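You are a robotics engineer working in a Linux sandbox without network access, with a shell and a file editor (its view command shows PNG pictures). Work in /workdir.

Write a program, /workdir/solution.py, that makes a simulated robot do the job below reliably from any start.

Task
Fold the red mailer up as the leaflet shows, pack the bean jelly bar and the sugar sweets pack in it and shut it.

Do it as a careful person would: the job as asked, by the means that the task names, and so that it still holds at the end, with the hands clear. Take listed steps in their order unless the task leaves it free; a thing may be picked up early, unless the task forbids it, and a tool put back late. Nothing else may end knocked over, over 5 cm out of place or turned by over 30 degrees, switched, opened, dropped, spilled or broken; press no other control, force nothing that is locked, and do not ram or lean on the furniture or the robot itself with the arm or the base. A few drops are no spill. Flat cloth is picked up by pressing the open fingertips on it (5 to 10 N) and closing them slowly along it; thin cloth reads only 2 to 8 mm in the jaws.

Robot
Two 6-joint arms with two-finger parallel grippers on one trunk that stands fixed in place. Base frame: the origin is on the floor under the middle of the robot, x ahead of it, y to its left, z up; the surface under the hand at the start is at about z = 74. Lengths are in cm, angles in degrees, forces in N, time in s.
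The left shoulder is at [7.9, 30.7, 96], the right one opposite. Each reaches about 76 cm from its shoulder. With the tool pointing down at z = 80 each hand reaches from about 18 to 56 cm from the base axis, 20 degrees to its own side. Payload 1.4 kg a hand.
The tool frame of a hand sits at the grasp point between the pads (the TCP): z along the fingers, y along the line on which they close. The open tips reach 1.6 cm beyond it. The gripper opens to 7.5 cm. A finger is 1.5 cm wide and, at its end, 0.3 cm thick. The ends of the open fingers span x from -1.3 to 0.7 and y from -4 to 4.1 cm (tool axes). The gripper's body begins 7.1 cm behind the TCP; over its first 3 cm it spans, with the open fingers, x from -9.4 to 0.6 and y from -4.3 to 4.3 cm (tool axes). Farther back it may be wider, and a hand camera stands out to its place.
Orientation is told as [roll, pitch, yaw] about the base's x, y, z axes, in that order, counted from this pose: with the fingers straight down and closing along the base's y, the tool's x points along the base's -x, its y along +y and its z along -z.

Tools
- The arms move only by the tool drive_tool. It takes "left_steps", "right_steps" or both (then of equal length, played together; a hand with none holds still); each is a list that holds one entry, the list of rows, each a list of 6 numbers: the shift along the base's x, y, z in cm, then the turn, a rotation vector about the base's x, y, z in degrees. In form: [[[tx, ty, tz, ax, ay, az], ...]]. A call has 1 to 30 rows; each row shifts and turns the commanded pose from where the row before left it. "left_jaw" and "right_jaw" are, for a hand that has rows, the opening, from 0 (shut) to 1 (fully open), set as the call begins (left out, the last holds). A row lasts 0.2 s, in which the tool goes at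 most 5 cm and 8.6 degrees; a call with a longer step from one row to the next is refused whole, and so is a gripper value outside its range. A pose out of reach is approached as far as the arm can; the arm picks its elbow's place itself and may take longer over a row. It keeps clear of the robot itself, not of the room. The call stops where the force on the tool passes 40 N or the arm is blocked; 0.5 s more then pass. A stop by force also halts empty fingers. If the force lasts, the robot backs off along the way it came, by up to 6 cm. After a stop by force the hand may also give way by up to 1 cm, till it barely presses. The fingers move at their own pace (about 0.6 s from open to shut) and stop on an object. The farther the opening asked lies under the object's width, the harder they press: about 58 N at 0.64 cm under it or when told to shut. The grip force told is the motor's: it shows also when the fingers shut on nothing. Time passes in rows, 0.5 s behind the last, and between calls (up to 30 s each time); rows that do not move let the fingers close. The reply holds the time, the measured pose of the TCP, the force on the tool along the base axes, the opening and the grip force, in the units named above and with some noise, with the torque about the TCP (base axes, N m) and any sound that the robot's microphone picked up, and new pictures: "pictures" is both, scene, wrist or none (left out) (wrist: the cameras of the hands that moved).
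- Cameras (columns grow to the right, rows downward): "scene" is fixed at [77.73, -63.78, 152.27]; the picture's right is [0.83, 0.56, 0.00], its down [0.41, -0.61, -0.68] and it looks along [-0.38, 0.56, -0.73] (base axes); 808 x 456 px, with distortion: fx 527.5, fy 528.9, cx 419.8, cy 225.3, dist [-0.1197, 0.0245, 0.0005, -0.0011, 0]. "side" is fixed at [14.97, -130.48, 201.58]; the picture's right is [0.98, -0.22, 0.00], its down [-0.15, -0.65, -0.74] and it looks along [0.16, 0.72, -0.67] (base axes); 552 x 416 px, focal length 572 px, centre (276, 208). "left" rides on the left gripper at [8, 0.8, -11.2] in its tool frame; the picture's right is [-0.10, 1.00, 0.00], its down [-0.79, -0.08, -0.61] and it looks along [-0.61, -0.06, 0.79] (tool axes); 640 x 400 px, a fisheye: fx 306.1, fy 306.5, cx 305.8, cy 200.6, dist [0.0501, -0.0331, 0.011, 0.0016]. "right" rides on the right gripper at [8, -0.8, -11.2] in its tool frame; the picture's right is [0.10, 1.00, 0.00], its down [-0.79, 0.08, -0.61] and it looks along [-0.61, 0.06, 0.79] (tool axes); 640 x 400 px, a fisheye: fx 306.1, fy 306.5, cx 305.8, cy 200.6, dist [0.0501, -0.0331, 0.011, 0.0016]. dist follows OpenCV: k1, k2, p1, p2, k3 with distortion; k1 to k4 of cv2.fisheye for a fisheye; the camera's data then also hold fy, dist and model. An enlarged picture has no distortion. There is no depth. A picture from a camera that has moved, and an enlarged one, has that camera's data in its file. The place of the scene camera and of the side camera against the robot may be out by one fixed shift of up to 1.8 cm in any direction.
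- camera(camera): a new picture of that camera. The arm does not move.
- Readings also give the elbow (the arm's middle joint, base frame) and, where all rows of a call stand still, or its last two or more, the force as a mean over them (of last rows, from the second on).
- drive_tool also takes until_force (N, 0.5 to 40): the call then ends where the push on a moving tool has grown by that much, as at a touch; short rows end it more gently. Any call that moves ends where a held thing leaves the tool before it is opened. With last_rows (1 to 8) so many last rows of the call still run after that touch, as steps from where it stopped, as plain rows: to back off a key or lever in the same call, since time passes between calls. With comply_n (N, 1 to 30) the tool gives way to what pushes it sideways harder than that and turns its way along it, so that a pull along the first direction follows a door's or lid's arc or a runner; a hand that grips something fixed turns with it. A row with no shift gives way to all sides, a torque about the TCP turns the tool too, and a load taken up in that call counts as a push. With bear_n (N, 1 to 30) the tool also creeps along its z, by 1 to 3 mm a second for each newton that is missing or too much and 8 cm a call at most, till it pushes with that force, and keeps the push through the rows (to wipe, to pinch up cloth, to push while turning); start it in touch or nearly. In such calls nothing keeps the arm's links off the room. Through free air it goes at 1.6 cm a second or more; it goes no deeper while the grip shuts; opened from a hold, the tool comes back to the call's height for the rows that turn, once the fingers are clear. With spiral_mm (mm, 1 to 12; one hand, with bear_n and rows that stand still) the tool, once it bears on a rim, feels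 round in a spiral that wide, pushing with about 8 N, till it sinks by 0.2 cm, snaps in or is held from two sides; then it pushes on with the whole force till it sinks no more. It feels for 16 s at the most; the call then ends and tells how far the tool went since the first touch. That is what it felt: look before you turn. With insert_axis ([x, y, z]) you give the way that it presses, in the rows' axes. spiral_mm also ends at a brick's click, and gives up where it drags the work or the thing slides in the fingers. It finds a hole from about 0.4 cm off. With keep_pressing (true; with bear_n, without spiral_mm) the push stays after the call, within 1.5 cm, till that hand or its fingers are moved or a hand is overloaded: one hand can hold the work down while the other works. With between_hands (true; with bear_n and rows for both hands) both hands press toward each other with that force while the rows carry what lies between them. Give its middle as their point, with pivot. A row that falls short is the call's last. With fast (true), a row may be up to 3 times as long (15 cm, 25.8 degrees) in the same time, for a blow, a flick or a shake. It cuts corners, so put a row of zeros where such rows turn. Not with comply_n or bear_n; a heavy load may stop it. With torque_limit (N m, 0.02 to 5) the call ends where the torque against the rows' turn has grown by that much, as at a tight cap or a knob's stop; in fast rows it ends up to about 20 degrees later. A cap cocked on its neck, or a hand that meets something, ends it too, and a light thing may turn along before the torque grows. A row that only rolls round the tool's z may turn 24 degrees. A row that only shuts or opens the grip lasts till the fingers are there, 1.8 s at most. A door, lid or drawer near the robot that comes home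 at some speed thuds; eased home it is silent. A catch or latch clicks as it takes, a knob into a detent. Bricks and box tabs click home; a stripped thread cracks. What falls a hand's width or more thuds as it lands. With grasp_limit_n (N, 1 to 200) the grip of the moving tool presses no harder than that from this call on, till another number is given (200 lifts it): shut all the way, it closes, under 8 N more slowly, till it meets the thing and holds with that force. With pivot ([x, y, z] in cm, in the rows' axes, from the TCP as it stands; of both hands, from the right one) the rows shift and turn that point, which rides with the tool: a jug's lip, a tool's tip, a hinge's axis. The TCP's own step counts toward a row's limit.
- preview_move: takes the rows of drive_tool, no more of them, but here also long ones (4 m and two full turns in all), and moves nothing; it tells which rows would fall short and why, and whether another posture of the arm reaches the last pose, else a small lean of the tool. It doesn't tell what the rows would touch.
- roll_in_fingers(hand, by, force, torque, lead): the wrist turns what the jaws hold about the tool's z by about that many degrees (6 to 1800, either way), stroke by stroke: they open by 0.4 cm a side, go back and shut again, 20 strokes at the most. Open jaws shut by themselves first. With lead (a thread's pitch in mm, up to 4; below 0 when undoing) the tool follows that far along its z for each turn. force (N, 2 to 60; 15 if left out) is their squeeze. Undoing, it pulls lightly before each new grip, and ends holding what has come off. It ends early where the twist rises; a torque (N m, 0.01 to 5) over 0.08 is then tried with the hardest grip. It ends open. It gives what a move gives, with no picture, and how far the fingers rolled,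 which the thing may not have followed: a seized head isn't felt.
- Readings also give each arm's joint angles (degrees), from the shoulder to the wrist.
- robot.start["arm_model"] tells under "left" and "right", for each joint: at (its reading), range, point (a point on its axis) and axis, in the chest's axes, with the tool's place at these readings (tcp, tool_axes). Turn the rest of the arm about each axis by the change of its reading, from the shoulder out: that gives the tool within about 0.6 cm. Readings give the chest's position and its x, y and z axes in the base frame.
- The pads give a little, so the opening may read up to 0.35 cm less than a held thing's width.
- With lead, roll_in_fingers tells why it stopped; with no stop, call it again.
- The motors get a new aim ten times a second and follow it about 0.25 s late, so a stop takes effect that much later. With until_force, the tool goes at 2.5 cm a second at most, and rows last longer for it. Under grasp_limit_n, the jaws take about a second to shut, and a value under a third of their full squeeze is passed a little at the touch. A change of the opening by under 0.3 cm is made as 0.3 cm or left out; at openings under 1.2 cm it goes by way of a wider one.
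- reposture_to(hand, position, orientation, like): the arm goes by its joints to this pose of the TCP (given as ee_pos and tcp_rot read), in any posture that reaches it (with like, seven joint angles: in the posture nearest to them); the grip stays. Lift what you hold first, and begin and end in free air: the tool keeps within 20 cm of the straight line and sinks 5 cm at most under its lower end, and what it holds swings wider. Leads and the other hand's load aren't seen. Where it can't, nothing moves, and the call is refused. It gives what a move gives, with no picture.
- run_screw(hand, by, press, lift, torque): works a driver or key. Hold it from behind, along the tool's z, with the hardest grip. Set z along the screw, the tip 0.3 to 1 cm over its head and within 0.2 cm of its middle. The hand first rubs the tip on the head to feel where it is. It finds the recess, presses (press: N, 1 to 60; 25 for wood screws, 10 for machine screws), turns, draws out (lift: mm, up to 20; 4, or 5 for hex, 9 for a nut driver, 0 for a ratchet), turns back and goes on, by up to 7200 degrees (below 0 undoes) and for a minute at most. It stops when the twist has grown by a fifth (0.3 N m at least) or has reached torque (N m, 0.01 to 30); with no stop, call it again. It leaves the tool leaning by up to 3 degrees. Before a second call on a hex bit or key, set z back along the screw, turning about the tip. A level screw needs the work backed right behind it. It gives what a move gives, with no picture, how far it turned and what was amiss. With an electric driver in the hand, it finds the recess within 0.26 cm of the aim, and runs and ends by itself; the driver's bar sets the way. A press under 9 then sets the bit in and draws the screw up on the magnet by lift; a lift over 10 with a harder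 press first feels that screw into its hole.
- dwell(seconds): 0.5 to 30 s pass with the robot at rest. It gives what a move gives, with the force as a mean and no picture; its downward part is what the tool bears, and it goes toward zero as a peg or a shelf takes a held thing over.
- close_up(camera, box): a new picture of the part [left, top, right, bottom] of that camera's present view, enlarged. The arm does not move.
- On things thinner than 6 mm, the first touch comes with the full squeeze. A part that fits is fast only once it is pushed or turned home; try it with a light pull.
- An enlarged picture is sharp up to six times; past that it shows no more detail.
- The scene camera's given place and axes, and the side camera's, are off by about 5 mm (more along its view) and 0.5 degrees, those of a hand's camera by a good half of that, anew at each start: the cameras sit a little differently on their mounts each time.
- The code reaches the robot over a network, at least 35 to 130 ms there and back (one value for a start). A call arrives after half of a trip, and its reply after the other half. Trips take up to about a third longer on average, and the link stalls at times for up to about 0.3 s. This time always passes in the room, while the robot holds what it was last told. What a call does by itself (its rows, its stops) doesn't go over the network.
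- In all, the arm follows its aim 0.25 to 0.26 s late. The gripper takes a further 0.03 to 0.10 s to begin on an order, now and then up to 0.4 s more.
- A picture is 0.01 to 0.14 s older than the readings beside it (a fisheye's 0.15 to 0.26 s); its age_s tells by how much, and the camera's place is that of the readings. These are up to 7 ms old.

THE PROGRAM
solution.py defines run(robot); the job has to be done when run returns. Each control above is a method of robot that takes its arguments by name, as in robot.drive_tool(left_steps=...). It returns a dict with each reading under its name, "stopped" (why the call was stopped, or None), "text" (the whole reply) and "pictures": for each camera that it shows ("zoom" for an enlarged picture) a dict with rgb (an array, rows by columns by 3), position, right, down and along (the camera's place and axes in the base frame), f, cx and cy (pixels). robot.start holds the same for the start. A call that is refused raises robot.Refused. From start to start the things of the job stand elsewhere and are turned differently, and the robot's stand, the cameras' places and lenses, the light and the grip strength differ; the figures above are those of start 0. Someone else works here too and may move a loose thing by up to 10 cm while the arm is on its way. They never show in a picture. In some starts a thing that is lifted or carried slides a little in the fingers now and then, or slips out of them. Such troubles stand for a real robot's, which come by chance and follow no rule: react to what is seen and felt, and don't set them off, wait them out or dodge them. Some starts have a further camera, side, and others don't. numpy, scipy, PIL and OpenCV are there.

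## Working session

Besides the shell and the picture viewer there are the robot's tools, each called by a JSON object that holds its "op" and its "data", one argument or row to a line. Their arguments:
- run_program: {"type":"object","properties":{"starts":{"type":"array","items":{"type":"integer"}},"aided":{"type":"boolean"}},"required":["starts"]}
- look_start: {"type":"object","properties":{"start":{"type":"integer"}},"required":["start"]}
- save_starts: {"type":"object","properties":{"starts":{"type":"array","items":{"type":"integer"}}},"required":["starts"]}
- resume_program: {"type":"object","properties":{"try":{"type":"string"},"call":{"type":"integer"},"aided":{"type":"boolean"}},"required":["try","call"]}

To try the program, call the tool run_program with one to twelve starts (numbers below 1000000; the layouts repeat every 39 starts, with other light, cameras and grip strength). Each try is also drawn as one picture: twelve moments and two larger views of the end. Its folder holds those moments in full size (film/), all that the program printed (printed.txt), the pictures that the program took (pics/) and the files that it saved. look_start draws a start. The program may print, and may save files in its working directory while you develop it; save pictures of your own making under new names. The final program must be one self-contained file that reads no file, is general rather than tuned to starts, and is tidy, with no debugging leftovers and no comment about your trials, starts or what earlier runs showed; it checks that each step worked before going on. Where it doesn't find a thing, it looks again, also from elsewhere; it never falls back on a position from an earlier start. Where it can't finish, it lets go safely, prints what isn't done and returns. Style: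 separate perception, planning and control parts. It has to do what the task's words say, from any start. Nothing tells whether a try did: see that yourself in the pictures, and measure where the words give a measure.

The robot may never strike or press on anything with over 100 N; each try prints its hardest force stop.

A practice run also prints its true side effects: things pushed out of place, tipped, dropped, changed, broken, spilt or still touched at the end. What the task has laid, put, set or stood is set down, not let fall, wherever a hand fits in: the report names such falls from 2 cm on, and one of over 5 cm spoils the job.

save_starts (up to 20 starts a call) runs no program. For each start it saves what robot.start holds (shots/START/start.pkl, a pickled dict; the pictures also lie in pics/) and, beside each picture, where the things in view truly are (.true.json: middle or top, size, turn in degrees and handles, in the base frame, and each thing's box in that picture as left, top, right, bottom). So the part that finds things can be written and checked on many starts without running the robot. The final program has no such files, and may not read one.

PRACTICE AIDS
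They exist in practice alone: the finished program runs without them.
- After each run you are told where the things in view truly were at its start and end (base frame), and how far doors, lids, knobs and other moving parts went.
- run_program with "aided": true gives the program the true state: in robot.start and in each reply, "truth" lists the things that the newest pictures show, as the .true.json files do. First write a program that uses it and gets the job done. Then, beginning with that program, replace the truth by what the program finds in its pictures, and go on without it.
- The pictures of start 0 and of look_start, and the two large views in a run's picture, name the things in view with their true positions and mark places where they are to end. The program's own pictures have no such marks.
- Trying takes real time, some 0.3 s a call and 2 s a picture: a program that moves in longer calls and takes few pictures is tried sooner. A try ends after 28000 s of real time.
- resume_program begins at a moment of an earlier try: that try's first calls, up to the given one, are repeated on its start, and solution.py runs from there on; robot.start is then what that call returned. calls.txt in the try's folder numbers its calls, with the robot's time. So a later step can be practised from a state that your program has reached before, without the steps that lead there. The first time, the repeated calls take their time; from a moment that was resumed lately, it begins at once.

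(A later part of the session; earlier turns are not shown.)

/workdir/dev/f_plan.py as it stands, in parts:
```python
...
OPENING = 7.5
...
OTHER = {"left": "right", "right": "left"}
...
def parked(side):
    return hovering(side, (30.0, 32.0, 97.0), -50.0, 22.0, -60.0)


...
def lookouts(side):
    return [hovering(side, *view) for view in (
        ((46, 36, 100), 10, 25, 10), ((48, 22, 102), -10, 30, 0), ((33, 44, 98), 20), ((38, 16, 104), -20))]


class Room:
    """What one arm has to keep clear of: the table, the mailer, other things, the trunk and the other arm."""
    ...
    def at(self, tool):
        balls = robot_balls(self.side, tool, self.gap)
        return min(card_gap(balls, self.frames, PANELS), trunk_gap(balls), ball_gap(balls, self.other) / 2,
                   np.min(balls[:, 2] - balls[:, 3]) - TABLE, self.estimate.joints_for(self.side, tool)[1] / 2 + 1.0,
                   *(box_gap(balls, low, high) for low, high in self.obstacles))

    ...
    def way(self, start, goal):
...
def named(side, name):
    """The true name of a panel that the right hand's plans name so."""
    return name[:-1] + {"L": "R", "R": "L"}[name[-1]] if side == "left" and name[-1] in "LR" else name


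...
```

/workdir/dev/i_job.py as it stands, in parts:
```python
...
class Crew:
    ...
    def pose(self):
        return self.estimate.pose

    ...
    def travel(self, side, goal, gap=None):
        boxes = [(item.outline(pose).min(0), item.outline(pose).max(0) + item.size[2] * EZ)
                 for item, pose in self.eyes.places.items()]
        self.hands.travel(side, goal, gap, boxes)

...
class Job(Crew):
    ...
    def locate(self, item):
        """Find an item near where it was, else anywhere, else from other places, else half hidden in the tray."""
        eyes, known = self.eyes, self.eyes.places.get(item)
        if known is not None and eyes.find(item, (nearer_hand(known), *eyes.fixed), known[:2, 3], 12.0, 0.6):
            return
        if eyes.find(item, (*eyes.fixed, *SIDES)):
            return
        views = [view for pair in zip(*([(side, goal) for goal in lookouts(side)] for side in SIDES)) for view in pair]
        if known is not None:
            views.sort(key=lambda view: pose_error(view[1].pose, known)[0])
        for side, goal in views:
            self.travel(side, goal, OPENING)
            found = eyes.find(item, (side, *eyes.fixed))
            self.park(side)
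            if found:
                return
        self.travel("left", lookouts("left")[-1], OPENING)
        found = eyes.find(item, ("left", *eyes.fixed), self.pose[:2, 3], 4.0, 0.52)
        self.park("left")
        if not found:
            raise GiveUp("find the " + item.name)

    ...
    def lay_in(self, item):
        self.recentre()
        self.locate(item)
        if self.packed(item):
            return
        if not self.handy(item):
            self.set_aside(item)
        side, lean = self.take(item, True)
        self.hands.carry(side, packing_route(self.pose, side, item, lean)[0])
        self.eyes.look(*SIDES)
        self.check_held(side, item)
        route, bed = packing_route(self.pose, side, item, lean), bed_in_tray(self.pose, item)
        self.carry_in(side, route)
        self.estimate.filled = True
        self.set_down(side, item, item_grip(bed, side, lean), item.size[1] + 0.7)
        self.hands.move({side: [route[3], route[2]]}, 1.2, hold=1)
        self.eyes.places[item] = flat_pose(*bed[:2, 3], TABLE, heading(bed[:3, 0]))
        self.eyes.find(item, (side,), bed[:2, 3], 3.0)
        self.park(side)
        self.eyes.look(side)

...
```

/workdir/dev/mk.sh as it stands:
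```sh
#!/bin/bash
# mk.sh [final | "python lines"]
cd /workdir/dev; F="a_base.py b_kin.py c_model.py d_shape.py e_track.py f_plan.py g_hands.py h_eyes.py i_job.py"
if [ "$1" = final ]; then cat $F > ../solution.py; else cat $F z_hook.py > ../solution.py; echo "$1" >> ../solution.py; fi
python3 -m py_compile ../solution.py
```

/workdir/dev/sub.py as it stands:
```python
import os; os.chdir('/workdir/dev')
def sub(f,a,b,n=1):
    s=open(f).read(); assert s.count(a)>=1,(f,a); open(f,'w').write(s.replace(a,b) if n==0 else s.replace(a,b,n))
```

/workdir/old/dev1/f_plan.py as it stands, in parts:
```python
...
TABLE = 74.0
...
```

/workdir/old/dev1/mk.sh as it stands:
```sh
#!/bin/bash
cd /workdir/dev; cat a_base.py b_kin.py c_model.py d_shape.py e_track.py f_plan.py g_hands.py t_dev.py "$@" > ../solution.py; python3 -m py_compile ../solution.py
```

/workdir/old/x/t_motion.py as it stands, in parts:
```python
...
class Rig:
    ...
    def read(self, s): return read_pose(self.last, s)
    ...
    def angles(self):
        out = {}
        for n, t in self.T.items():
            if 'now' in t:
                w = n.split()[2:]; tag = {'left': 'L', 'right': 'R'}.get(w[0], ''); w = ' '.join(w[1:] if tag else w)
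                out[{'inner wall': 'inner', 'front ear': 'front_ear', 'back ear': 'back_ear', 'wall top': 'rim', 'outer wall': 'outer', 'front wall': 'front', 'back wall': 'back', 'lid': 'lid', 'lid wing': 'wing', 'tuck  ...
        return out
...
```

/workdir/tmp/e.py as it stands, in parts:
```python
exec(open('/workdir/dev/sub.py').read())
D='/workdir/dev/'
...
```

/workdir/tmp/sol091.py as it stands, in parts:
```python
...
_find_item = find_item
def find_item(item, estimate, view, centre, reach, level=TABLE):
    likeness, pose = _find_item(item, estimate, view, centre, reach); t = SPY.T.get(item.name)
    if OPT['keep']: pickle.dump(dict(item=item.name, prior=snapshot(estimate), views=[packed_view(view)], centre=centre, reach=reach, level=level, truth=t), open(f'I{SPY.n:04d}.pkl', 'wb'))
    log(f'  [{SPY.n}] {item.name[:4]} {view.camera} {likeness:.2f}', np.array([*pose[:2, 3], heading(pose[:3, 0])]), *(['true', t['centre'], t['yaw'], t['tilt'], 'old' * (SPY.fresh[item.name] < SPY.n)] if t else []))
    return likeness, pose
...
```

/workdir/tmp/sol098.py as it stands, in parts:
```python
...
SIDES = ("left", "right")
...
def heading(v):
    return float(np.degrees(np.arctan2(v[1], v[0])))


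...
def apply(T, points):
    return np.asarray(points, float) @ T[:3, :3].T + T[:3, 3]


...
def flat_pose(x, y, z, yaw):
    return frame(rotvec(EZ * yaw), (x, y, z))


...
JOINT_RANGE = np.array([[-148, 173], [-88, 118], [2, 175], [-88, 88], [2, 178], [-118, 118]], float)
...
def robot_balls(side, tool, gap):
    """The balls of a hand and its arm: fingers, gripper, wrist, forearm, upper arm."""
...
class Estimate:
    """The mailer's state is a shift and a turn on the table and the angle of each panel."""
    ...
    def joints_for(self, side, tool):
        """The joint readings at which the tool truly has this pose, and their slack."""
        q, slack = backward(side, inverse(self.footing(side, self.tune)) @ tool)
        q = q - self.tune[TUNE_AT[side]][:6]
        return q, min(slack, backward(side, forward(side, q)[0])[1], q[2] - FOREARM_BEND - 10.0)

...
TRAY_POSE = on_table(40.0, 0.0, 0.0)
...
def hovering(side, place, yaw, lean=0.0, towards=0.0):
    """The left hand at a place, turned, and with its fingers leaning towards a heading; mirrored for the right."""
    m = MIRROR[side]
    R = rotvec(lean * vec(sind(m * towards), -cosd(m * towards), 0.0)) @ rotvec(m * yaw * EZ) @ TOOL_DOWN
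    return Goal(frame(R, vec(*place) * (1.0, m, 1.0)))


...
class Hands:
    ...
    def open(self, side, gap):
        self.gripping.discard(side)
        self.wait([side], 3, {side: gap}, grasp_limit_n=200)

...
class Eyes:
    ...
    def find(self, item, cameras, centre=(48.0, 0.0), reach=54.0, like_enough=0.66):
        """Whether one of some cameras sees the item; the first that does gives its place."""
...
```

```bash
cd /workdir && sed -n 86,135p dev/f_plan.py; awk 'NR>=561{printf "%s:%s:%s ", $1,$2,substr($4,1,3)}' runs/098_start1076/calls.txt; echo; cat dev/lib.py; grep -n "^BAR\|^PACK" dev/*.py; grep -n "def find_item" -B2 -A48 dev/e_track.py dev/d_shape.py | cut -d- -f3- | head -90
```

```text
class Room:
    """What one arm has to keep clear of: the table, the mailer, other things, the trunk and the other arm."""

    def __init__(self, estimate, side, gap, other, obstacles):
        self.side, self.gap, self.other, self.obstacles = side, gap, other, obstacles
        self.estimate, self.frames = estimate, estimate.frames()

    def at(self, tool):
        balls = robot_balls(self.side, tool, self.gap)
        return min(card_gap(balls, self.frames, PANELS), trunk_gap(balls), ball_gap(balls, self.other) / 2,
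                   np.min(balls[:, 2] - balls[:, 3]) - TABLE, self.estimate.joints_for(self.side, tool)[1] / 2 + 1.0,
                   *(box_gap(balls, low, high) for low, high in self.obstacles))

    def shortfall(self, poses, worst):
        """By how much a way along joint paths comes nearer to things than is wanted, or than its ends are."""
        q = [backward(self.side, pose)[0] for pose in poses]
        path = [forward(self.side, a + (b - a) * s)[0] for a, b in zip(q, q[1:])
                for s in np.linspace(0, 1, 3 + int(np.abs(b - a).max() / 5))]
        ends = [(self.at(pose), pose[:3, 3]) for pose in (poses[0], poses[-1])]
        short = 0.0
        for tool in path:
            wanted = min(WANTED_ROOM, *(room + 0.25 * np.linalg.norm(tool[:3, 3] - p) for room, p in ends))
            short = max(short, wanted - self.at(tool))
            if short >= worst:
                break
        return short

    def way(self, start, goal):
        random = np.random.default_rng(0)
        best, least = [], self.shortfall([start, goal.pose], np.inf)
        for attempt in range(150):
            if least < 0.2 + 0.005 * attempt:
                break
            shares = [random.uniform(0.2, 0.8)] if attempt % 3 == 0 else random.uniform((0, 0.6), (0.4, 1))
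            vias = []
            for share in shares:
                via = blend(blend(start, goal.pose, share), parked(self.side).pose, random.uniform(0, 1) ** 2)
                shift = random.normal((0.0, MIRROR[self.side], 1.5), 1.0) * (1.5 + attempt / 40)
                vias.append(frame(None, shift) @ via)
            short = self.shortfall([start, *vias, goal.pose], least)
            if short < least:
                best, least = vias, short
        return [Goal(via) for via in best] + [goal]


def slack_of(estimate, side, goals):
    """The degrees that the joints have to spare at some goals; less where the hand comes near the trunk."""
    return min(min(estimate.joints_for(side, goal.pose)[1], 4.0 * trunk_gap(robot_balls(side, goal.pose, OPENING)))
               for goal in goals)

561:1110.2:cam 562:1111.2:cam 563:1112.2:cam 564:1113.2:cam 565:1115.2:cam 566:1117.4:cam 567:1119.7:cam 568:1124.5:dri 569:1124.7:cam 570:1126.4:cam 571:1128.2:cam 572:1133.0:dri 573:1136.5:dri 574:1136.6:cam 575:1138.4:cam 576:1140.3:cam 577:1145.9:dri 578:1148.5:dri 579:1149.6:dri 580:1149.7:cam 581:1152.1:cam 582:1154.4:cam 583:1159.3:dri 584:1159.5:clo 585:1159.6:clo 586:1159.8:cam 587:1159.9:cam 588:1160.7:cam 589:1161.8:cam 590:1162.8:cam 591:1163.8:cam 592:1166.3:cam 593:1168.8:cam 594:1171.3:cam 595:1176.7:dri 596:1176.8:cam 597:1178.9:cam 598:1181.1:cam 599:1186.3:dri 600:1187.3:dri 601:1190.8:dri 602:1190.9:cam 603:1193.5:cam 604:1195.8:cam 605:1201.5:dri 606:1204.1:dri 607:1204.2:cam 608:1206.5:cam 609:1208.8:cam 610:1213.7:dri 611:1213.8:clo 612:1214.0:clo 613:1214.1:cam 614:1214.3:cam 615:1215.1:cam 616:1216.2:cam 617:1217.2:cam 618:1218.1:cam 619:1220.3:cam 620:1222.4:cam 621:1224.5:cam 622:1229.8:dri 623:1229.9:cam 624:1232.2:cam 625:1234.5:cam 626:1239.7:dri 627:1243.2:dri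 628:1243.3:cam 629:1245.5:cam 630:1247.9:cam 631:1253.6:dri 632:1256.2:dri 633:1256.3:cam 634:1258.7:cam 635:1261.1:cam 636:1266.0:dri 637:1266.2:clo 638:1266.3:clo 639:1266.5:cam 640:1266.7:cam 
import glob,json,pickle,sys,time,os
from PIL import Image
for _f in 'a_base b_kin c_model d_shape e_track f_plan g_hands h_eyes'.split(): exec(compile(open(f'/workdir/dev/{_f}.py').read(),_f,'exec'))
np.set_printoptions(suppress=True,linewidth=200,precision=2)
def truth_of(s):
    T={}
    for f in glob.glob(f'/workdir/shots/{s}/pics/*.true.json'):
        for t in json.load(open(f))['things']: T[t['name']]=t
    return T
def rundir(n):
    a,b=str(n).split('.');return f'/workdir/runs/{int(a):03d}_start{b}'
def load(n,name):
    S=pickle.load(open(f'{rundir(n)}/{name}.pkl','rb'))
    if 'views' in S: S['views']=[View(c,{**d,'rgb':cv2.imdecode(d['rgb'],1)},r) for c,d,r in S['views']]
    return S
def est_of(snap):
    e=Estimate();e.__dict__.update({k:(dict(v) if k=='angles' else v if k=='filled' else v.copy()) for k,v in snap.items()});return e
def draw(view,est,scale=1.0,wire=True):
    im=cv2.resize(view.rgb,None,fx=scale,fy=scale,interpolation=cv2.INTER_CUBIC);eye=est.eye(view);F=est.frames()
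    px=lambda u:tuple(int(v) for v in np.clip(np.round(((u+.5)*scale-.5)*16),-1e6,1e6))
    if wire:
        pts=placed(F,MARK_PANEL,MARK_POINT)[0];ok=(pts-eye[:3,3])@eye[:3,2]>1
        for u in view.project(pts[ok],eye): cv2.circle(im,px(u),8,(255,255,0),-1,cv2.LINE_AA,4)
    e=Edges(view,eye,F,est.screening_balls(view));o=e.search(np.full(len(e.points),3.0))
    for u,d in zip(e.pixels,o): cv2.circle(im,px(u),20,(0,255,0) if abs(d)<1.5 else (0,120,255),-1,cv2.LINE_AA,4)
    return im
def sheet(ims,cols,w=None,name='/workdir/tmp/a.png'):
    w=w or ims[0].shape[1]; ims=[cv2.resize(i,(w,int(i.shape[0]*w/i.shape[1])),interpolation=cv2.INTER_AREA) for i in ims];h=max(i.shape[0] for i in ims)
    M=np.zeros((h*((len(ims)+cols-1)//cols),w*cols,3),np.uint8)
    for k,i in enumerate(ims): M[(k//cols)*h:(k//cols)*h+i.shape[0],(k%cols)*w:(k%cols+1)*w]=i
    Image.fromarray(M).save(name)
dev/c_model.py:92:BAR = Item("bean jelly bar", (14.0, 4.5, 1.9), [
dev/c_model.py:96:PACK = Item("sugar sweets pack", (11.0, 5.2, 1.8), [
dev/f_plan.py:9:PACKING_LEANS, ALL_LEANS = np.arange(0.0, 0.5, 0.15), np.arange(-0.3, 0.8, 0.15)


dev/e_track.py:365:def find_item(item, estimate, view, centre, reach):
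    """How like the item the best place within reach of a centre is, and the item's pose there."""
    eye, yaws = estimate.eye(view), np.arange(0.0, 360.0, 10.0)
    for cell in (0.4, 0.1):
        fine = cell / 2
        ticks = np.arange(-reach - 8.0, reach + 8.0, fine)
        grid = np.stack(np.meshgrid(centre[0] + ticks, centre[1] + ticks, [TABLE + item.size[2]]), -1)[:, :, 0]
        pixels = view.project(grid, eye)
        rgb = sample(view.rgb, pixels).astype(np.float32)
        rgb[((pixels < 0) | (pixels > [view.width - 1, view.height - 1])).any(2)] = TABLE_GREY
        top = colour_measures(cv2.GaussianBlur(rgb, (0, 0), 0.3 / fine)[::2, ::2])
        likeness, column, row, yaw = match_sketch(item, top, yaws, cell)
        centre, reach, yaws = grid[2 * row, 2 * column], 1.0, yaw + np.arange(-7.5, 7.6, 1.5)
    return likeness, flat_pose(centre[0], centre[1], TABLE, yaw)
```

```bash
cd /workdir && grep -n "def recentre" -A28 dev/i_job.py; cat dev/h_eyes.py
```

```text
358:    def recentre(self):
359-        """Take the mailer back to its place by its front wall, if it has wandered."""
360-        shift, turn = pose_error(self.pose, TRAY_POSE)
361-        if shift > 3.5 or turn > 8.0:
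362-            self.free_hands()
363-            side = "left" if self.pose[1, 3] > 4.0 else "right"
364-            self.grip_card(side, lambda: front_grip(self.pose, side, 0.0, self.angle("front")))
365-            self.slide_home(side, self.pose, self.angle("front"))
366-
367-    def fold_walls(self):
368-        self.persist("bend the back crease", self.raise_floor, lambda: self.angle("floor") > 62.0, 5)
369-        self.persist("bend the front crease", self.raise_front,
370-                     lambda: self.angle("floor") < 5.0 and self.angle("front") > 65.0 and self.angle("back") > 35.0)
371-
372-    # -- ears
373-    def hold_floor(self, side):
374-        self.recentre()
375-        self.press(side, hold_on_floor)
376-
377-    def straighten(self, side, wall):
378-        """Push a wall upright; it then springs back only as far as its crease's set lets it."""
379-        short, rest = {"front": (12.0, 88.0), "back": (5.0, 78.0)}[wall]
380-
381-        def goal(angle, load=0.0):
382-            return WALL_PUSH[wall].goal(self.pose, side, self.estimate.angles, angle, load)
383-
384-        self.come_to(side, 0.0, lambda: goal(self.angle(wall) - short).from_behind(5.0))
385-        before = self.angle(wall)
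386-        route = map(goal, np.linspace(before, 94.0, 4), (0.2, 0.6, 1.0, 1.3))


# ----------------------------------------------------------------------------
# Looking: takes the pictures and keeps the estimate and the items' places up to date
# ----------------------------------------------------------------------------
RIVAL_MARGIN = 20.0


class Eyes:
    def __init__(self, robot, hands, estimate):
        self.robot, self.hands, self.estimate = robot, hands, estimate
        self.fixed = {name: Picture(data) for name, data in robot.start["pictures"].items() if name not in SIDES}
        self.places, self.locked = {}, {"floor"}

    def view(self, camera):
        return View(camera, self.robot.camera(camera=camera)["pictures"][camera], self.hands.reply)

    def enlarged(self, camera):
        """The part of a fixed camera's view that the mailer is in."""
        picture = self.fixed[camera]
        points = placed(self.estimate.frames(), RING_PANEL, RING_POINT)[0]
        pixels = picture.project(np.vstack([points + 6.0 * way for way in (EX, EY, EZ, -EX, -EY)]))
        size = vec(picture.width, picture.height)
        span = size * min(1.0, np.max(np.ptp(pixels, axis=0) / size))
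        low = np.clip((pixels.min(0) + pixels.max(0) - span) / 2, 0.0, size - span)
        reply = self.robot.close_up(camera=camera, box=[int(value) for value in (*low, *(low + span))])
        return View(camera, reply["pictures"]["zoom"], self.hands.reply)

    def update(self, views, silhouettes, starts):
        """Fit the estimate from the best of some steps, or leave it as it is if the result does not match."""
        estimate = self.estimate
        before = estimate.pose, estimate.angles, estimate.tune, estimate.cov
        (step, _), start = max(((silhouettes.climb(start, estimate.doubts()), start) for start in starts),
                               key=lambda climb: climb[0][1] - RIVAL_MARGIN * np.any(climb[1]))
        estimate.pose, estimate.angles = estimate.moved(start)
        if estimate.fit(views, step - start) > 0.35 and Silhouettes(estimate, views).misfit() < 0.25:
            return True
        estimate.pose, estimate.angles, estimate.tune, estimate.cov = before
        return False

    def look(self, *sides, **rival):
        """See how the mailer stands. Rival angles are tried as well as the expected ones."""
        views = [self.enlarged(camera) for camera in self.fixed] + [self.view(side) for side in sides]
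        loose = [name not in self.locked for name in NAMES] & (self.estimate.doubts()[3:] < 2.0)
        self.estimate.loosen(np.r_[0.6, 0.6, 2.0, 1.5 * loose])
        change = np.r_[0.0, 0.0, 0.0, [rival.get(name, angle) - angle for name, angle in self.estimate.angles.items()]]
        starts = [0.0 * change] + [change] * bool(rival)
        if not self.update(views, Silhouettes(self.estimate, views), starts):
            self.search(((12.0, 12.0), 45.0), ((20.0, 32.0), 180.0))

    def search(self, *ranges):
        """Seek the mailer with all cameras, within ever wider ranges of shift and turn."""
        views = [self.view(camera) for camera in (*self.fixed, *SIDES)]
        self.estimate.expect_at(self.estimate.pose, 2.0, 8.0)
        silhouettes = Silhouettes(self.estimate, views)
        if not any(self.update(views, silhouettes, [silhouettes.search(*span)]) for span in ranges):
            raise Mishap("the mailer is not seen")

    def tune(self, side):
        """Learn an arm's errors from its camera's view of the resting blank."""
        self.estimate.fit([self.view(side)], 0.0 * GRAIN, 9)

    def find(self, item, cameras, centre=(48.0, 0.0), reach=54.0, like_enough=0.66):
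        """Whether one of some cameras sees the item; the first that does gives its place."""
        for camera in cameras:
            likeness, pose = find_item(item, self.estimate, self.view(camera), centre, reach)
            if likeness > like_enough:
                self.places[item] = pose
                return True
        return False
```

```bash
cd /workdir && sed -n 55,84p dev/f_plan.py; cat > tmp/t1.py <<'EOF'
exec(open('/workdir/dev/lib.py').read())
e=Estimate()
e.pose=flat_pose(39.8,0,TABLE,-91)
for s in SIDES:
    for n,a in dict(outerR=89.6,rimR=87,innerR=93,front_earR=89.6,back_earR=89.6).items(): e.angles[named(s,n)]=a
e.angles['front']=89;e.angles['back']=89
for side in SIDES:
    other=robot_balls(OTHER[side],parked(OTHER[side]).pose,3.0)
    room=Room(e,side,OPENING,other,[])
    for g in lookouts(side):
        t=time.time();w=room.way(parked(side).pose,g)
        print(side,g.pose[:3,3],'slack',[round(e.joints_for(side,x.pose)[1],1) for x in w],'room',round(room.at(g.pose),1),e.joints_for(side,g.pose)[0],round(time.time()-t,1))
print(JOINT_RANGE)
EOF
python3 tmp/t1.py
```

```text
        self.axes, self.origin = pose[:3, :3] * [self.sign, 1.0, 1.0], pose[:3, 3]

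    def goal(self, place, along, camera, point=TIP, force=NOTHING):
        """The goal that brings a point of the tool to a place, with its fingers and its camera in given directions."""
        R = tool_axes(self.axes @ along, self.axes @ camera)
        point = point * [1.0, self.sign, 1.0]
        return Goal(frame(R, self.origin + self.axes @ place - R @ point), self.axes @ force, point)


def hovering(side, place, yaw, lean=0.0, towards=0.0):
    """The left hand at a place, turned, and with its fingers leaning towards a heading; mirrored for the right."""
    m = MIRROR[side]
    R = rotvec(lean * vec(sind(m * towards), -cosd(m * towards), 0.0)) @ rotvec(m * yaw * EZ) @ TOOL_DOWN
    return Goal(frame(R, vec(*place) * (1.0, m, 1.0)))


def parked(side):
    return hovering(side, (30.0, 32.0, 97.0), -50.0, 22.0, -60.0)


def tuning_views(side):
    return [hovering(side, *view) for view in (
        ((28, 14, 90), -30), ((35, 8, 87), -100, 20, -90), ((42, 10, 88), -75, 35, -10),
        ((38, 2, 86), 20, 30, -60), ((30, 5, 85), 30, 10, 60), ((30, 20, 86), -40, 25, -120))]


def lookouts(side):
    return [hovering(side, *view) for view in (
        ((46, 36, 100), 10, 25, 10), ((48, 22, 102), -10, 30, 0), ((33, 44, 98), 20), ((38, 16, 104), -20))]

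left [ 46.  36. 100.] slack [31.7] room 16.0 [-8.41 15.74 82.95 56.32 90.67  1.44] 0.0
left [ 48.  22. 102.] slack [32.4] room 7.7 [13.18 17.4  77.63 55.63 96.54  1.46] 0.0
left [33. 44. 98.] slack [10.1] room 6.0 [-26.47  16.67  85.41  77.92  90.    -6.47] 0.0
left [ 38.  16. 104.] slack [-10.8] room -4.4 [23.22 32.09 49.14 98.77 90.    3.22] 0.0
right [ 46. -36. 100.] slack [31.7] room 15.8 [-8.41 15.74 82.95 56.32 90.67  1.44] 0.0
right [ 48. -22. 102.] slack [32.4] room 7.6 [13.18 17.4  77.63 55.63 96.54  1.46] 0.0
right [ 33. -44.  98.] slack [10.1] room 6.0 [-26.47  16.67  85.41  77.92  90.    -6.47] 0.0
right [ 38. -16. 104.] slack [-10.8] room -4.4 [23.22 32.09 49.14 98.77 90.    3.22] 0.0
[[-148.  173.]
 [ -88.  118.]
 [   2.  175.]
 [ -88.   88.]
 [   2.  178.]
 [-118.  118.]]
```

```bash
cd /workdir && for f in $(ls -t runs/*/log.txt | head -40); do grep -A12 "lay the" $f | grep -E "^\s+\[[0-9]+\] (bean|suga)" | awk -v f=$(basename $(dirname $f)) '$0 ~ /75\.[0-9]\]/ {print f, $0}' ; done | cut -c1-150 | head -50
cat > tmp/t2.py <<'EOF'
exec(open('/workdir/dev/lib.py').read())
e=Estimate()
e.pose=flat_pose(39.8,0,TABLE,-91)
for s in SIDES:
    for n,a in dict(outerR=89.6,rimR=87,innerR=93,front_earR=89.6,back_earR=89.6).items(): e.angles[named(s,n)]=a
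e.angles['front']=89;e.angles['back']=89
side='left'
other=robot_balls(OTHER[side],parked(OTHER[side]).pose,3.0)
room=Room(e,side,OPENING,other,[])
print(TRAY_POSE[:3,3])
for place in ((35,0,92),(35,-2,94),(34,0,96),(36,2,95),(35,4,94),(36,-2,92),(34,-2,92)):
  for yaw,lean,tw in ((-90,0,0),(-90,15,-90),(-80,15,-45),(-80,20,0),(-90,15,0),(-70,20,-20),(-90,25,-45)):
    g=hovering(side,place,yaw,lean,tw)
    print(place,yaw,lean,tw,'slack',round(e.joints_for(side,g.pose)[1],1),'room',round(room.at(g.pose),1),'cam',apply(g.pose,(8,.8,-11.2)),'ray',(lambda c,t:c+(t-c)*(c[2]-76)/(c[2]-t[2]))(apply(g.pose,(8,.8,-11.2)),g.pose[:3,3]))
EOF
python3 tmp/t2.py
```

```text
093_start24   [581] bean left 0.69 [42.5, -0.8, 90.0] true [42.8, -0.9, 75.2] 91.0 0 
093_start24   [607] suga right 0.60 [33.8, -2.5, 87.0] true [38.3, -1.1, 75.2] 91.0 0 
092_start24   [626] bean left 0.63 [42.8, -1.1, -90.0] true [42.9, -1.0, 75.2] -91.0 0 
091_start23   [585] bean left 0.70 [42.2, -0.3, 90.0] true [42.7, -0.2, 75.2] 90.0 0 
091_start23   [611] suga right 0.61 [36.5, -6.6, 175.5] true [38.1, -0.4, 75.2] -90.0 0 
091_start21   [596] bean left 0.62 [44.0, -0.2, 87.0] true [43.5, 0.2, 75.2] 87.0 0 
091_start21   [620] suga right 0.62 [35.1, -1.3, 85.5] true [38.9, -0.1, 75.2] -93.0 0 
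091_start24   [613] bean left 0.64 [42.8, -1.4, -90.0] true [42.9, -1.2, 75.2] -91.0 0 
091_start24   [639] suga right 0.59 [33.8, -2.2, 85.5] true [38.3, -1.2, 75.2] 90.0 0 
091_start18   [567] bean left 0.71 [43.0, 1.2, 90.0] true [42.1, 1.7, 75.2] 92.0 0 
091_start18   [591] suga right 0.61 [37.4, -5.2, 178.5] true [37.7, 1.8, 75.2] -88.0 0 
091_start19   [570] bean left 0.63 [43.8, 1.5, -85.5] true [43.1, 1.8, 75.2] -86.0 0 
091_start19   [596] suga right 0.60 [38.4, -4.9, 178.5] true [38.4, 1.3, 75.2] 94.0 0 
091_start17   [540] bean left 0.65 [43.0, -0.4, -90.0] true [43.8, -0.5, 75.2] -91.0 0 
091_start17   [566] suga right 0.60 [34.8, -2.7, 90.0] true [39.6, -0.9, 75.2] -90.0 0 
091_start20   [552] bean left 0.65 [43.4, -0.7, -90.0] true [42.8, -0.2, 75.2] -90.0 0 
091_start20   [576] suga right 0.57 [34.4, -2.4, 87.0] true [38.1, -0.1, 75.2] 91.0 0 
091_start22   [551] bean left 0.68 [42.8, -0.5, 88.5] true [42.8, -0.2, 75.2] 89.0 0 
091_start22   [575] suga right 0.61 [37.2, -6.5, 174.5] true [38.4, -0.1, 75.2] -90.0 0 
091_start15   [509] bean left 0.63 [42.1, -0.6, -90.0] true [42.4, 0.0, 75.2] -88.0 0 
091_start15   [532] suga right 0.61 [36.5, -6.8, 175.5] true [37.9, -0.4, 75.2] -90.0 0 
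091_start1   [533] bean left 0.69 [41.8, -0.5, -90.0] true [41.4, -0.4, 75.2] -91.0 0 
091_start1   [556] suga right 0.61 [36.7, -6.6, 175.5] true [37.2, -0.6, 75.2] 90.0 0 
091_start14   [515] bean left 0.66 [42.8, 0.2, -90.0] true [42.3, 0.3, 75.2] -91.0 0 
091_start14   [537] suga right 0.61 [37.7, -5.8, 175.5] true [38.0, 0.3, 75.2] 90.0 0 
091_start16   [521] bean left 0.65 [43.0, -0.6, -90.0] true [42.8, 0.2, 75.2] -91.0 0 
091_start16   [545] suga right 0.59 [34.3, 4.3, 85.5] true [38.5, 0.1, 75.2] -90.0 0 
088_start2   [600] suga right 0.61 [36.5, -6.4, 174.5] true [37.3, 0.2, 75.2] 89.0 0 
084_start7   [660] bean left 0.64 [42.6, 1.0, -84.5] true [42.6, 1.1, 75.2] -85.0 0 
084_start7   [684] suga right 0.61 [36.7, -5.0, -178.5] true [37.2, 1.3, 75.2] -85.0 0 
084_start3   [550] bean left 0.70 [41.2, -0.5, 90.0] true [41.3, -0.2, 75.2] 90.0 0 
084_start3   [575] suga right 0.62 [35.0, -6.4, 177.0] true [35.9, 0.2, 75.2] -89.0 0 
084_start2   [567] bean left 0.74 [42.4, -0.4, 90.0] true [41.9, 0.1, 75.2] 89.0 0 
084_start2   [587] suga right 0.59 [33.0, -2.8, 90.0] true [36.3, 0.3, 75.2] 90.0 0 
084_start6   [586] bean left 0.71 [43.1, -0.6, 90.0] true [43.6, -0.3, 75.2] 90.0 0 
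084_start6   [610] suga right 0.61 [36.2, -6.1, 178.5] true [37.7, 0.8, 75.2] -89.0 0 
084_start5   [589] bean left 0.66 [43.3, 0.3, -90.0] true [43.0, 0.5, 75.2] -89.0 0 
084_start5   [611] suga right 0.61 [36.9, -5.8, 178.5] true [37.5, 0.9, 75.2] 91.0 0 
084_start13   [575] bean left 0.64 [42.5, -0.4, -90.0] true [42.2, 0.2, 75.2] -90.0 0 
084_start13   [599] suga right 0.62 [36.0, -6.2, 177.0] true [36.4, 0.3, 75.2] 91.0 0 
084_start8   [541] bean left 0.69 [43.0, 0.3, 90.0] true [42.7, 0.2, 75.2] 89.0 0 
084_start8   [566] suga right 0.60 [36.3, -5.8, 177.0] true [36.9, 0.3, 75.2] -90.0 0 
084_start12   [527] bean left 0.70 [43.0, -0.4, 90.0] true [43.6, 0.0, 75.2] 91.0 0 
084_start12   [549] suga right 0.62 [36.0, -6.2, 178.5] true [37.5, 0.6, 75.2] -89.0 0 
084_start11   [507] bean left 0.63 [42.2, -0.2, -90.0] true [41.6, -0.1, 75.2] -90.0 0 
084_start11   [529] suga right 0.59 [32.4, -1.7, 85.5] true [36.1, 0.1, 75.2] 90.0 0 
084_start4   [537] bean left 0.69 [43.0, -0.3, 90.0] true [43.0, 0.3, 75.2] 91.0 0 
084_start4   [561] suga right 0.63 [36.4, -6.3, 177.0] true [37.2, 0.4, 75.2] -89.0 0 
084_start10   [523] bean left 0.51 [46.4, 2.9, -14.0] true [42.9, 0.7, 75.2] -90.0 0 
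084_start10   [550] suga right 0.58 [33.2, -2.2, 87.0] true [37.2, 0.1, 75.2] -89.0 0 
[40.  0. 74.]
(35, 0, 92) -90 0 0 slack 10.6 room 5.6 cam [ 35.8   8.  103.2] ray [ 33.86 -11.43  76.  ]
(35, 0, 92) -90 15 -90 slack 28.1 room 5.6 cam [ 35.8   10.63 100.75] ray [ 33.54 -19.44  76.  ]
(35, 0, 92) -80 15 -45 slack 34.3 room 5.7 cam [ 32.5    9.92 101.24] ray [ 39.34 -17.18  76.  ]
(35, 0, 92) -80 20 0 slack 31.7 room 6.6 cam [ 30.6    8.02 102.32] ray [ 41.82 -12.43  76.  ]
(35, 0, 92) -90 15 0 slack 27.3 room 6.6 cam [ 32.87   8.   103.03] ray [ 38.09 -11.61  76.  ]
(35, 0, 92) -70 20 -20 slack 38.1 room 5.8 cam [ 29.67   9.01 100.98] ray [ 44.5  -16.06  76.  ]
(35, 0, 92) -90 25 -45 slack 50.5 room 7.0 cam [ 32.79  11.01 100.  ] ray [ 39.42 -22.02  76.  ]
(35, -2, 94) -90 0 0 slack 1.5 room 1.8 cam [ 35.8   6.  105.2] ray [ 33.71 -14.86  76.  ]
(35, -2, 94) -90 15 -90 slack 22.1 room 5.7 cam [ 35.8    8.63 102.75] ray [ 33.35 -23.87  76.  ]
(35, -2, 94) -80 15 -45 slack 28.0 room 6.1 cam [ 32.5    7.92 103.24] ray [ 39.88 -21.32  76.  ]
(35, -2, 94) -80 20 0 slack 24.6 room 5.8 cam [ 30.6    6.02 104.32] ray [ 42.67 -15.99  76.  ]
(35, -2, 94) -90 15 0 slack 20.0 room 5.8 cam [ 32.87   6.   105.03] ray [ 38.47 -15.06  76.  ]
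(35, -2, 94) -70 20 -20 slack 31.6 room 6.4 cam [ 29.67   7.01 102.98] ray [ 45.68 -20.07  76.  ]
(35, -2, 94) -90 25 -45 slack 44.9 room 7.0 cam [ 32.79   9.01 102.  ] ray [ 39.97 -26.77  76.  ]
(34, 0, 96) -90 0 0 slack 2.0 room 2.0 cam [ 34.8   8.  107.2] ray [ 32.57 -14.29  76.  ]
(34, 0, 96) -90 15 -90 slack 20.2 room 7.0 cam [ 34.8   10.63 104.75] ray [ 32.17 -24.29  76.  ]
(34, 0, 96) -80 15 -45 slack 26.1 room 7.7 cam [ 31.5    9.92 105.24] ray [ 39.42 -21.47  76.  ]
(34, 0, 96) -80 20 0 slack 23.3 room 6.9 cam [ 29.6    8.02 106.32] ray [ 42.52 -15.54  76.  ]
(34, 0, 96) -90 15 0 slack 18.9 room 6.9 cam [ 31.87   8.   107.03] ray [ 37.86 -14.51  76.  ]
(34, 0, 96) -70 20 -20 slack 29.7 room 8.0 cam [ 28.67   9.01 104.98] ray [ 45.87 -20.07  76.  ]
(34, 0, 96) -90 25 -45 slack 42.0 room 8.1 cam [ 31.79  11.01 104.  ] ray [ 39.52 -27.53  76.  ]
(36, 2, 95) -90 0 0 slack 5.1 room 3.6 cam [ 36.8  10.  106.2] ray [ 34.64 -11.57  76.  ]
(36, 2, 95) -90 15 -90 slack 21.7 room 4.8 cam [ 36.8   12.63 103.75] ray [ 34.26 -21.08  76.  ]
(36, 2, 95) -80 15 -45 slack 28.6 room 5.5 cam [ 33.5   11.92 104.24] ray [ 41.15 -18.4   76.  ]
(36, 2, 95) -80 20 0 slack 27.4 room 6.2 cam [ 31.6   10.02 105.32] ray [ 44.09 -12.76  76.  ]
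(36, 2, 95) -90 15 0 slack 22.7 room 6.1 cam [ 33.87  10.   106.03] ray [ 39.66 -11.79  76.  ]
(36, 2, 95) -70 20 -20 slack 33.1 room 5.8 cam [ 30.67  11.01 103.98] ray [ 47.28 -17.07  76.  ]
(36, 2, 95) -90 25 -45 slack 44.6 room 6.1 cam [ 33.79  13.01 103.  ] ray [ 41.25 -24.15  76.  ]
(35, 4, 94) -90 0 0 slack 11.4 room 5.7 cam [ 35.8  12.  105.2] ray [33.71 -8.86 76.  ]
(35, 4, 94) -90 15 -90 slack 25.9 room 5.8 cam [ 35.8   14.63 102.75] ray [ 33.35 -17.87  76.  ]
(35, 4, 94) -80 15 -45 slack 32.8 room 6.2 cam [ 32.5   13.92 103.24] ray [ 39.88 -15.32  76.  ]
(35, 4, 94) -80 20 0 slack 32.0 room 7.1 cam [ 30.6   12.02 104.32] ray [42.67 -9.99 76.  ]
(35, 4, 94) -90 15 0 slack 27.5 room 7.1 cam [ 32.87  12.   105.03] ray [38.47 -9.06 76.  ]
(35, 4, 94) -70 20 -20 slack 37.2 room 6.5 cam [ 29.67  13.01 102.98] ray [ 45.68 -14.07  76.  ]
(35, 4, 94) -90 25 -45 slack 47.9 room 7.1 cam [ 32.79  15.01 102.  ] ray [ 39.97 -20.77  76.  ]
(36, -2, 92) -90 0 0 slack 5.1 room 3.5 cam [ 36.8   6.  103.2] ray [ 34.86 -13.43  76.  ]
(36, -2, 92) -90 15 -90 slack 25.3 room 4.6 cam [ 36.8    8.63 100.75] ray [ 34.54 -21.44  76.  ]
(36, -2, 92) -80 15 -45 slack 31.6 room 4.7 cam [ 33.5    7.92 101.24] ray [ 40.34 -19.18  76.  ]
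(36, -2, 92) -80 20 0 slack 28.5 room 5.7 cam [ 31.6    6.02 102.32] ray [ 42.82 -14.43  76.  ]
(36, -2, 92) -90 15 0 slack 23.8 room 5.7 cam [ 33.87   6.   103.03] ray [ 39.09 -13.61  76.  ]
(36, -2, 92) -70 20 -20 slack 35.4 room 4.8 cam [ 30.67   7.01 100.98] ray [ 45.5  -18.06  76.  ]
(36, -2, 92) -90 25 -45 slack 48.7 room 6.0 cam [ 33.79   9.01 100.  ] ray [ 40.42 -24.02  76.  ]
(34, -2, 92) -90 0 0 slack 8.5 room 5.2 cam [ 34.8   6.  103.2] ray [ 32.86 -13.43  76.  ]
(34, -2, 92) -90 15 -90 slack 27.7 room 6.6 cam [ 34.8    8.63 100.75] ray [ 32.54 -21.44  76.  ]
(34, -2, 92) -80 15 -45 slack 33.1 room 6.7 cam [ 31.5    7.92 101.24] ray [ 38.34 -19.18  76.  ]
(34, -2, 92) -80 20 0 slack 29.3 room 5.5 cam [ 29.6    6.02 102.32] ray [ 40.82 -14.43  76.  ]
(34, -2, 92) -90 15 0 slack 25.0 room 5.5 cam [ 31.87   6.   103.03] ray [ 37.09 -13.61  76.  ]
(34, -2, 92) -70 20 -20 slack 36.4 room 6.8 cam [ 28.67   7.01 100.98] ray [ 43.5  -18.06  76.  ]
(34, -2, 92) -90 25 -45 slack 49.6 room 8.0 cam [ 31.79   9.01 100.  ] ray [ 38.42 -24.02  76.  ]
```

```bash
cd /workdir/dev && python3 - <<'EOF'
exec(open('/workdir/dev/sub.py').read())
sub('f_plan.py','''def lookouts(side):
    return [hovering(side, *view) for view in (
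        ((46, 36, 100), 10, 25, 10), ((48, 22, 102), -10, 30, 0), ((33, 44, 98), 20), ((38, 16, 104), -20))]
''','''def over_tray(side):
    return hovering(side, (34.5, 0.0, 93.0), -85.0, 18.0, -40.0)


def lookouts(side):
    views = ((46, 36, 100), 10, 25, 10), ((48, 22, 102), -10, 30, 0), ((33, 44, 98), 20)
    return [hovering(side, *view) for view in views] + [over_tray(side)]
''')
sub('i_job.py','''        self.travel("left", lookouts("left")[-1], OPENING)
''','''        self.travel("left", over_tray("left"), OPENING)
''')
sub('i_job.py','''        self.eyes.places[item] = flat_pose(*bed[:2, 3], TABLE, heading(bed[:3, 0]))
        self.eyes.find(item, (side,), bed[:2, 3], 3.0)
''','''        self.travel(side, over_tray(side), OPENING)
        self.eyes.find(item, (side,), bed[:2, 3], 4.0)
''')
EOF
cd /workdir && python3 tmp/t1.py; sed -n 84,104p dev/c_model.py; grep -n "def match_sketch" -B14 -A26 dev/e_track.py; grep -n "filled" dev/[a-i]*.py
```

```text
left [ 46.  36. 100.] slack [31.7] room 16.0 [-8.41 15.74 82.95 56.32 90.67  1.44] 0.0
left [ 48.  22. 102.] slack [32.4] room 7.7 [13.18 17.4  77.63 55.63 96.54  1.46] 0.0
left [33. 44. 98.] slack [10.1] room 6.0 [-26.47  16.67  85.41  77.92  90.    -6.47] 0.0
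left [34.5  0.  93. ] slack [37.2] room 7.3 [ 51.29  23.36  88.16  50.8   93.47 -34.25] 0.0
right [ 46. -36. 100.] slack [31.7] room 15.8 [-8.41 15.74 82.95 56.32 90.67  1.44] 0.0
right [ 48. -22. 102.] slack [32.4] room 7.6 [13.18 17.4  77.63 55.63 96.54  1.46] 0.0
right [ 33. -44.  98.] slack [10.1] room 6.0 [-26.47  16.67  85.41  77.92  90.    -6.47] 0.0
right [34.5 -0.  93. ] slack [37.2] room 7.4 [ 51.29  23.36  88.16  50.8   93.47 -34.25] 0.0
[[-148.  173.]
 [ -88.  118.]
 [   2.  175.]
 [ -88.   88.]
 [   2.  178.]
 [-118.  118.]]
class Item:
    def __init__(self, name, size, sketch):
        self.name, self.size, self.sketch = name, vec(*size), sketch

    def outline(self, pose):
        return apply(pose, [(x, y, 0.0) * self.size / 2 for x in (-1.0, -0.5, 0.0, 0.5, 1.0) for y in (-1.0, 1.0)])


BAR = Item("bean jelly bar", (14.0, 4.5, 1.9), [
    ((-7.0, -2.25, 7.0, 1.55), (112, 78, 138)), ((-7.0, 1.55, 7.0, 2.25), (218, 214, 221)),
    ((-5.4, -0.7, 1.2, 1.5), (172, 150, 184)), ((-6.3, -1.85, 2.1, -1.1), (148, 120, 166)),
    ((4.65, -0.3, 1.6), (190, 172, 196)), ((4.65, -0.3, 1.15), (76, 33, 35))])
PACK = Item("sugar sweets pack", (11.0, 5.2, 1.8), [
    ((-5.5, -2.6, 5.5, 1.85), (228, 218, 198)), ((-5.5, 1.85, 5.5, 2.6), (225, 225, 222)),
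    ((-1.65, -0.75, 4.75, 1.35), (140, 126, 106)), ((-1.65, -1.9, 4.85, -1.3), (190, 176, 152)),
    ((-3.7, -0.3, 1.1), (221, 145, 161))])
337-    ticks = (np.arange(3 * (2 * half + 1)) - 3 * half - 1) * cell / 3
338-    x, y = (np.stack(np.meshgrid(ticks, ticks), -1) @ rotvec(EZ * yaw)[:2, :2]).transpose(2, 0, 1)
339-    rgb = np.full((*x.shape, 3), TABLE_GREY, np.float32)
340-    for shape, colour in item.sketch:
341-        if len(shape) == 3:
342-            rgb[np.hypot(x - shape[0], y - shape[1]) < shape[2]] = colour
343-        else:
344-            rgb[(x > shape[0]) & (y > shape[1]) & (x < shape[2]) & (y < shape[3])] = colour
345-    counts = ((np.abs(x) < item.size[0] / 2 + 0.3) & (np.abs(y) < item.size[1] / 2 + 0.1))[1::3, 1::3]
346-    template = colour_measures(cv2.GaussianBlur(rgb, (0, 0), 0.3 * 3 / cell)[1::3, 1::3])
347-    template = (template - template[counts].mean(0)) * counts[..., None]
348-    return template / np.linalg.norm(template), counts.astype(np.float32)
349-
350-
351:def match_sketch(item, top, yaws, cell):
352-    """The best (likeness, column, row, yaw) of an item's print in a view from above."""
353-    found = []
354-    for yaw in yaws:
355-        template, counts = sketch_of(item, yaw, cell)
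356-        sums, squares = cv2.filter2D(top, -1, counts), cv2.filter2D(np.sum(top ** 2, axis=2), -1, counts)
357-        spread = squares - np.sum(sums ** 2, axis=2) / counts.sum()
358-        overlap = sum(cv2.filter2D(top[..., k], -1, template[..., k]) for k in range(3))
359-        likeness = overlap / np.sqrt(np.maximum(spread, 0.0) + 0.003 * counts.sum())
360-        row, column = np.unravel_index(likeness.argmax(), likeness.shape)
361-        found.append((float(likeness[row, column]), column, row, yaw))
362-    return max(found)
363-
364-
365-def find_item(item, estimate, view, centre, reach):
366-    """How like the item the best place within reach of a centre is, and the item's pose there."""
367-    eye, yaws = estimate.eye(view), np.arange(0.0, 360.0, 10.0)
368-    for cell in (0.4, 0.1):
369-        fine = cell / 2
370-        ticks = np.arange(-reach - 8.0, reach + 8.0, fine)
371-        grid = np.stack(np.meshgrid(centre[0] + ticks, centre[1] + ticks, [TABLE + item.size[2]]), -1)[:, :, 0]
372-        pixels = view.project(grid, eye)
373-        rgb = sample(view.rgb, pixels).astype(np.float32)
374-        rgb[((pixels < 0) | (pixels > [view.width - 1, view.height - 1])).any(2)] = TABLE_GREY
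375-        top = colour_measures(cv2.GaussianBlur(rgb, (0, 0), 0.3 / fine)[::2, ::2])
376-        likeness, column, row, yaw = match_sketch(item, top, yaws, cell)
377-        centre, reach, yaws = grid[2 * row, 2 * column], 1.0, yaw + np.arange(-7.5, 7.6, 1.5)
dev/e_track.py:82:        self.filled = False
dev/e_track.py:110:                 for y in np.arange(-4.0, 5.0, 2.9) if self.filled]
dev/i_job.py:585:        self.estimate.filled = True
```

```bash
cd /workdir && dev/mk.sh "
OPT['override']=False
def run(robot):
    global SPY
    SPY = Spy(robot); SPY.start = {**robot.start, 'pictures': {'scene': robot.camera(camera='scene')['pictures']['scene']}}
    job = Job(SPY); e = job.estimate
    try:
        e.expect_at(flat_pose(39.8, 0.0, TABLE, -91.0), 0.5, 1.0)
        for s in SIDES: job.expect(s, 0.3, outerR=89.6, rimR=87.0, innerR=93.0, front_earR=89.6, back_earR=89.6, front=89.0, back=89.0)
        job.eyes.locked |= {named(s, n + 'R') for n in ('outer', 'rim', 'inner', 'front_ear', 'back_ear') for s in SIDES} | {'front', 'back'}
        e.filled = True
        job.hands.move({'left': Goal(job.hands.aim('left')).drawn_back(9.0)})
        job.park(*SIDES); job.eyes.look(*SIDES)
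        for s in SIDES:
            for g in (over_tray(s), hovering(s, (28, 14, 90), -30), hovering(s, (33, -30 + 50, 92), -70, 20, -40)):
                job.travel(s, g, OPENING); job.eyes.look(s)
            job.park(s)
        job.eyes.places[BAR] = flat_pose(45, 38, TABLE, 0)
        job.locate(PACK)
        job.persist('lay the bar in', lambda _: job.lay_in(BAR), lambda: job.packed(BAR), 2)
        for s in SIDES:
            job.travel(s, over_tray(s), OPENING)
            for i in (BAR, PACK): job.eyes.find(i, (s,), job.pose[:2, 3], 4.0, 2.0)
            job.park(s)
        job.persist('lay the pack in', lambda _: job.lay_in(PACK), lambda: job.packed(PACK), 1)
    except Exception: log(traceback.format_exc())
    for s in SIDES:
        job.travel(s, over_tray(s), OPENING)
        for i in (BAR, PACK): job.eyes.find(i, (s,), job.pose[:2, 3], 4.0, 2.0)
        job.park(s)
" && sed -i 's/^def find_item(item, estimate, view, centre, reach, level=TABLE):/def find_item(item, estimate, view, centre, reach, level=TABLE):/' solution.py
```

```text
(no output)
```

{"op": "resume_program", "data": {
  "try": "098_start1076",
  "call": 550,
  "aided": true
}}

```text
start 1076: the program ran to its end; ended at 1281 s after 98 calls; force stops 1, the hardest at 40 N; side effects: none; picture: runs/100_start1076/film.png
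truly, at the start (base frame, cm): red mailer middle [26.0, 14.7, 74.1], turned -105.0 degrees; bean jelly bar middle [46.5, 39.4, 74.9], turned -156.0 degrees; red mailer inside top [26.3, 14.6, 74.3], turned -105.0 degrees; sugar sweets pack middle [25.3, -37.3, 74.9], turned 164.0 degrees; red mailer left inner wall middle [31.4, 34.9, 74.1], turned to 0.0 degrees (shut 90.0, open 0.0); red mailer left wall top middle [30.5, 31.6, 74.1], turned to 0.0 degrees (shut 90.0, open 0.0); red mailer left front ear middle [20.1, 30.2, 74.1], turned to -0.0 degrees (shut 90.0, open 0.0); red mailer left outer wall middle [29.6, 28.2, 74.1], turned to 0.0 degrees (shut 90.0, open 0.0); red mailer right inner wall middle [20.5, -5.5, 74.1], turned to 0.0 degrees (shut 90.0, open 0.0); red mailer left back ear middle [38.8, 25.2, 74.1], turned to 0.0 degrees (shut 90.0, open 0.0); red mailer right wall top middle [21.4, -2.2, 74.1], turned to 0.0 degrees (shut 90.0, open 0.0); red mailer right back ear middle [31.8, -0.9, 74.1], turned to 0.0 degrees (shut 90.0, open 0.0); red mailer right lid wing middle [41.7, -2.1, 74.1], turned to 0.0 degrees (shut 90.0, open 0.0)
truly, at the end (base frame, cm): red mailer middle [40.1, 0.0, 74.1], turned -90.0 degrees; bean jelly bar middle [44.3, -0.1, 75.2], turned 90.0 degrees; red mailer inside top [40.5, 0.0, 74.3], turned -90.0 degrees; sugar sweets pack middle [38.5, 0.2, 75.2], turned -91.0 degrees; red mailer left lid wing middle [46.6, 12.1, 87.1], turned to 1.3 degrees (shut 90.0, open 0.0); red mailer right lid wing middle [46.7, -12.1, 87.1], turned to 1.3 degrees (shut 90.0, open 0.0); red mailer left wall top middle [40.0, 10.5, 80.4], turned to 93.3 degrees (shut 90.0, open 0.0); red mailer right wall top middle [40.1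, -10.5, 80.5], turned to 86.6 degrees (shut 90.0, open 0.0); red mailer left front ear middle [36.3, 10.5, 77.2], turned to 89.6 degrees (shut 90.0, open 0.0); red mailer right front ear middle [36.4, -10.5, 77.2], turned to 89.6 degrees (shut 90.0, open 0.0); red mailer left outer wall middle [40.0, 10.8, 77.3], turned to 89.6 degrees (shut 90.0, open 0.0); red mailer left inner wall middle [40.0, 10.1, 77.3], turned to 86.0 degrees (shut 90.0, open 0.0); red mailer right outer wall middle [40.1, -10.9, 77.3], turned to 89.6 degrees (shut 90.0, open 0.0); red mailer right inner wall middle [40.1, -10.2, 77.4], turned to 92.8 degrees (shut 90.0, open 0.0); red mailer tuck flap middle [46.7, 0.0, 96.2], turned to -1.2 degrees (shut 90.0, open 0.0); red mailer lid middle [46.7, 0.0, 86.9], turned to 0.6 degrees (shut 90.0, open 0.0)
truly, parts that move: red mailer left inner wall turns from 90 (shut) to 0 (open) degrees: 0 at the start, 0 to 86 on the way, 86 at the end; red mailer left wall top turns from 90 (shut) to 0 (open) degrees: 0 at the start, 0 to 93.3 on the way, 93.3 at the end; red mailer left front ear turns from 90 (shut) to 0 (open) degrees: -0 at the start, -0 to 89.6 on the way, 89.6 at the end; red mailer left outer wall turns from 90 (shut) to 0 (open) degrees: 0 at the start, 0 to 89.6 on the way, 89.6 at the end; red mailer right inner wall turns from 90 (shut) to 0 (open) degrees: 0 at the start, 0 to 92.8 on the way, 92.8 at the end; red mailer left back ear turns from 90 (shut) to 0 (open) degrees: 0 at the start, 0 to 89.6 on the way, 89.6 at the end; red mailer right wall top turns from 90 (shut) to 0 (open) degrees: 0 at the start, 0 to 86.6 on the way, 86.6 at the end; red mailer right back ear turns from 90 (shut) to 0 (open) degrees: 0 at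 the start, 0 to 89.6 on the way, 89.6 at the end
```

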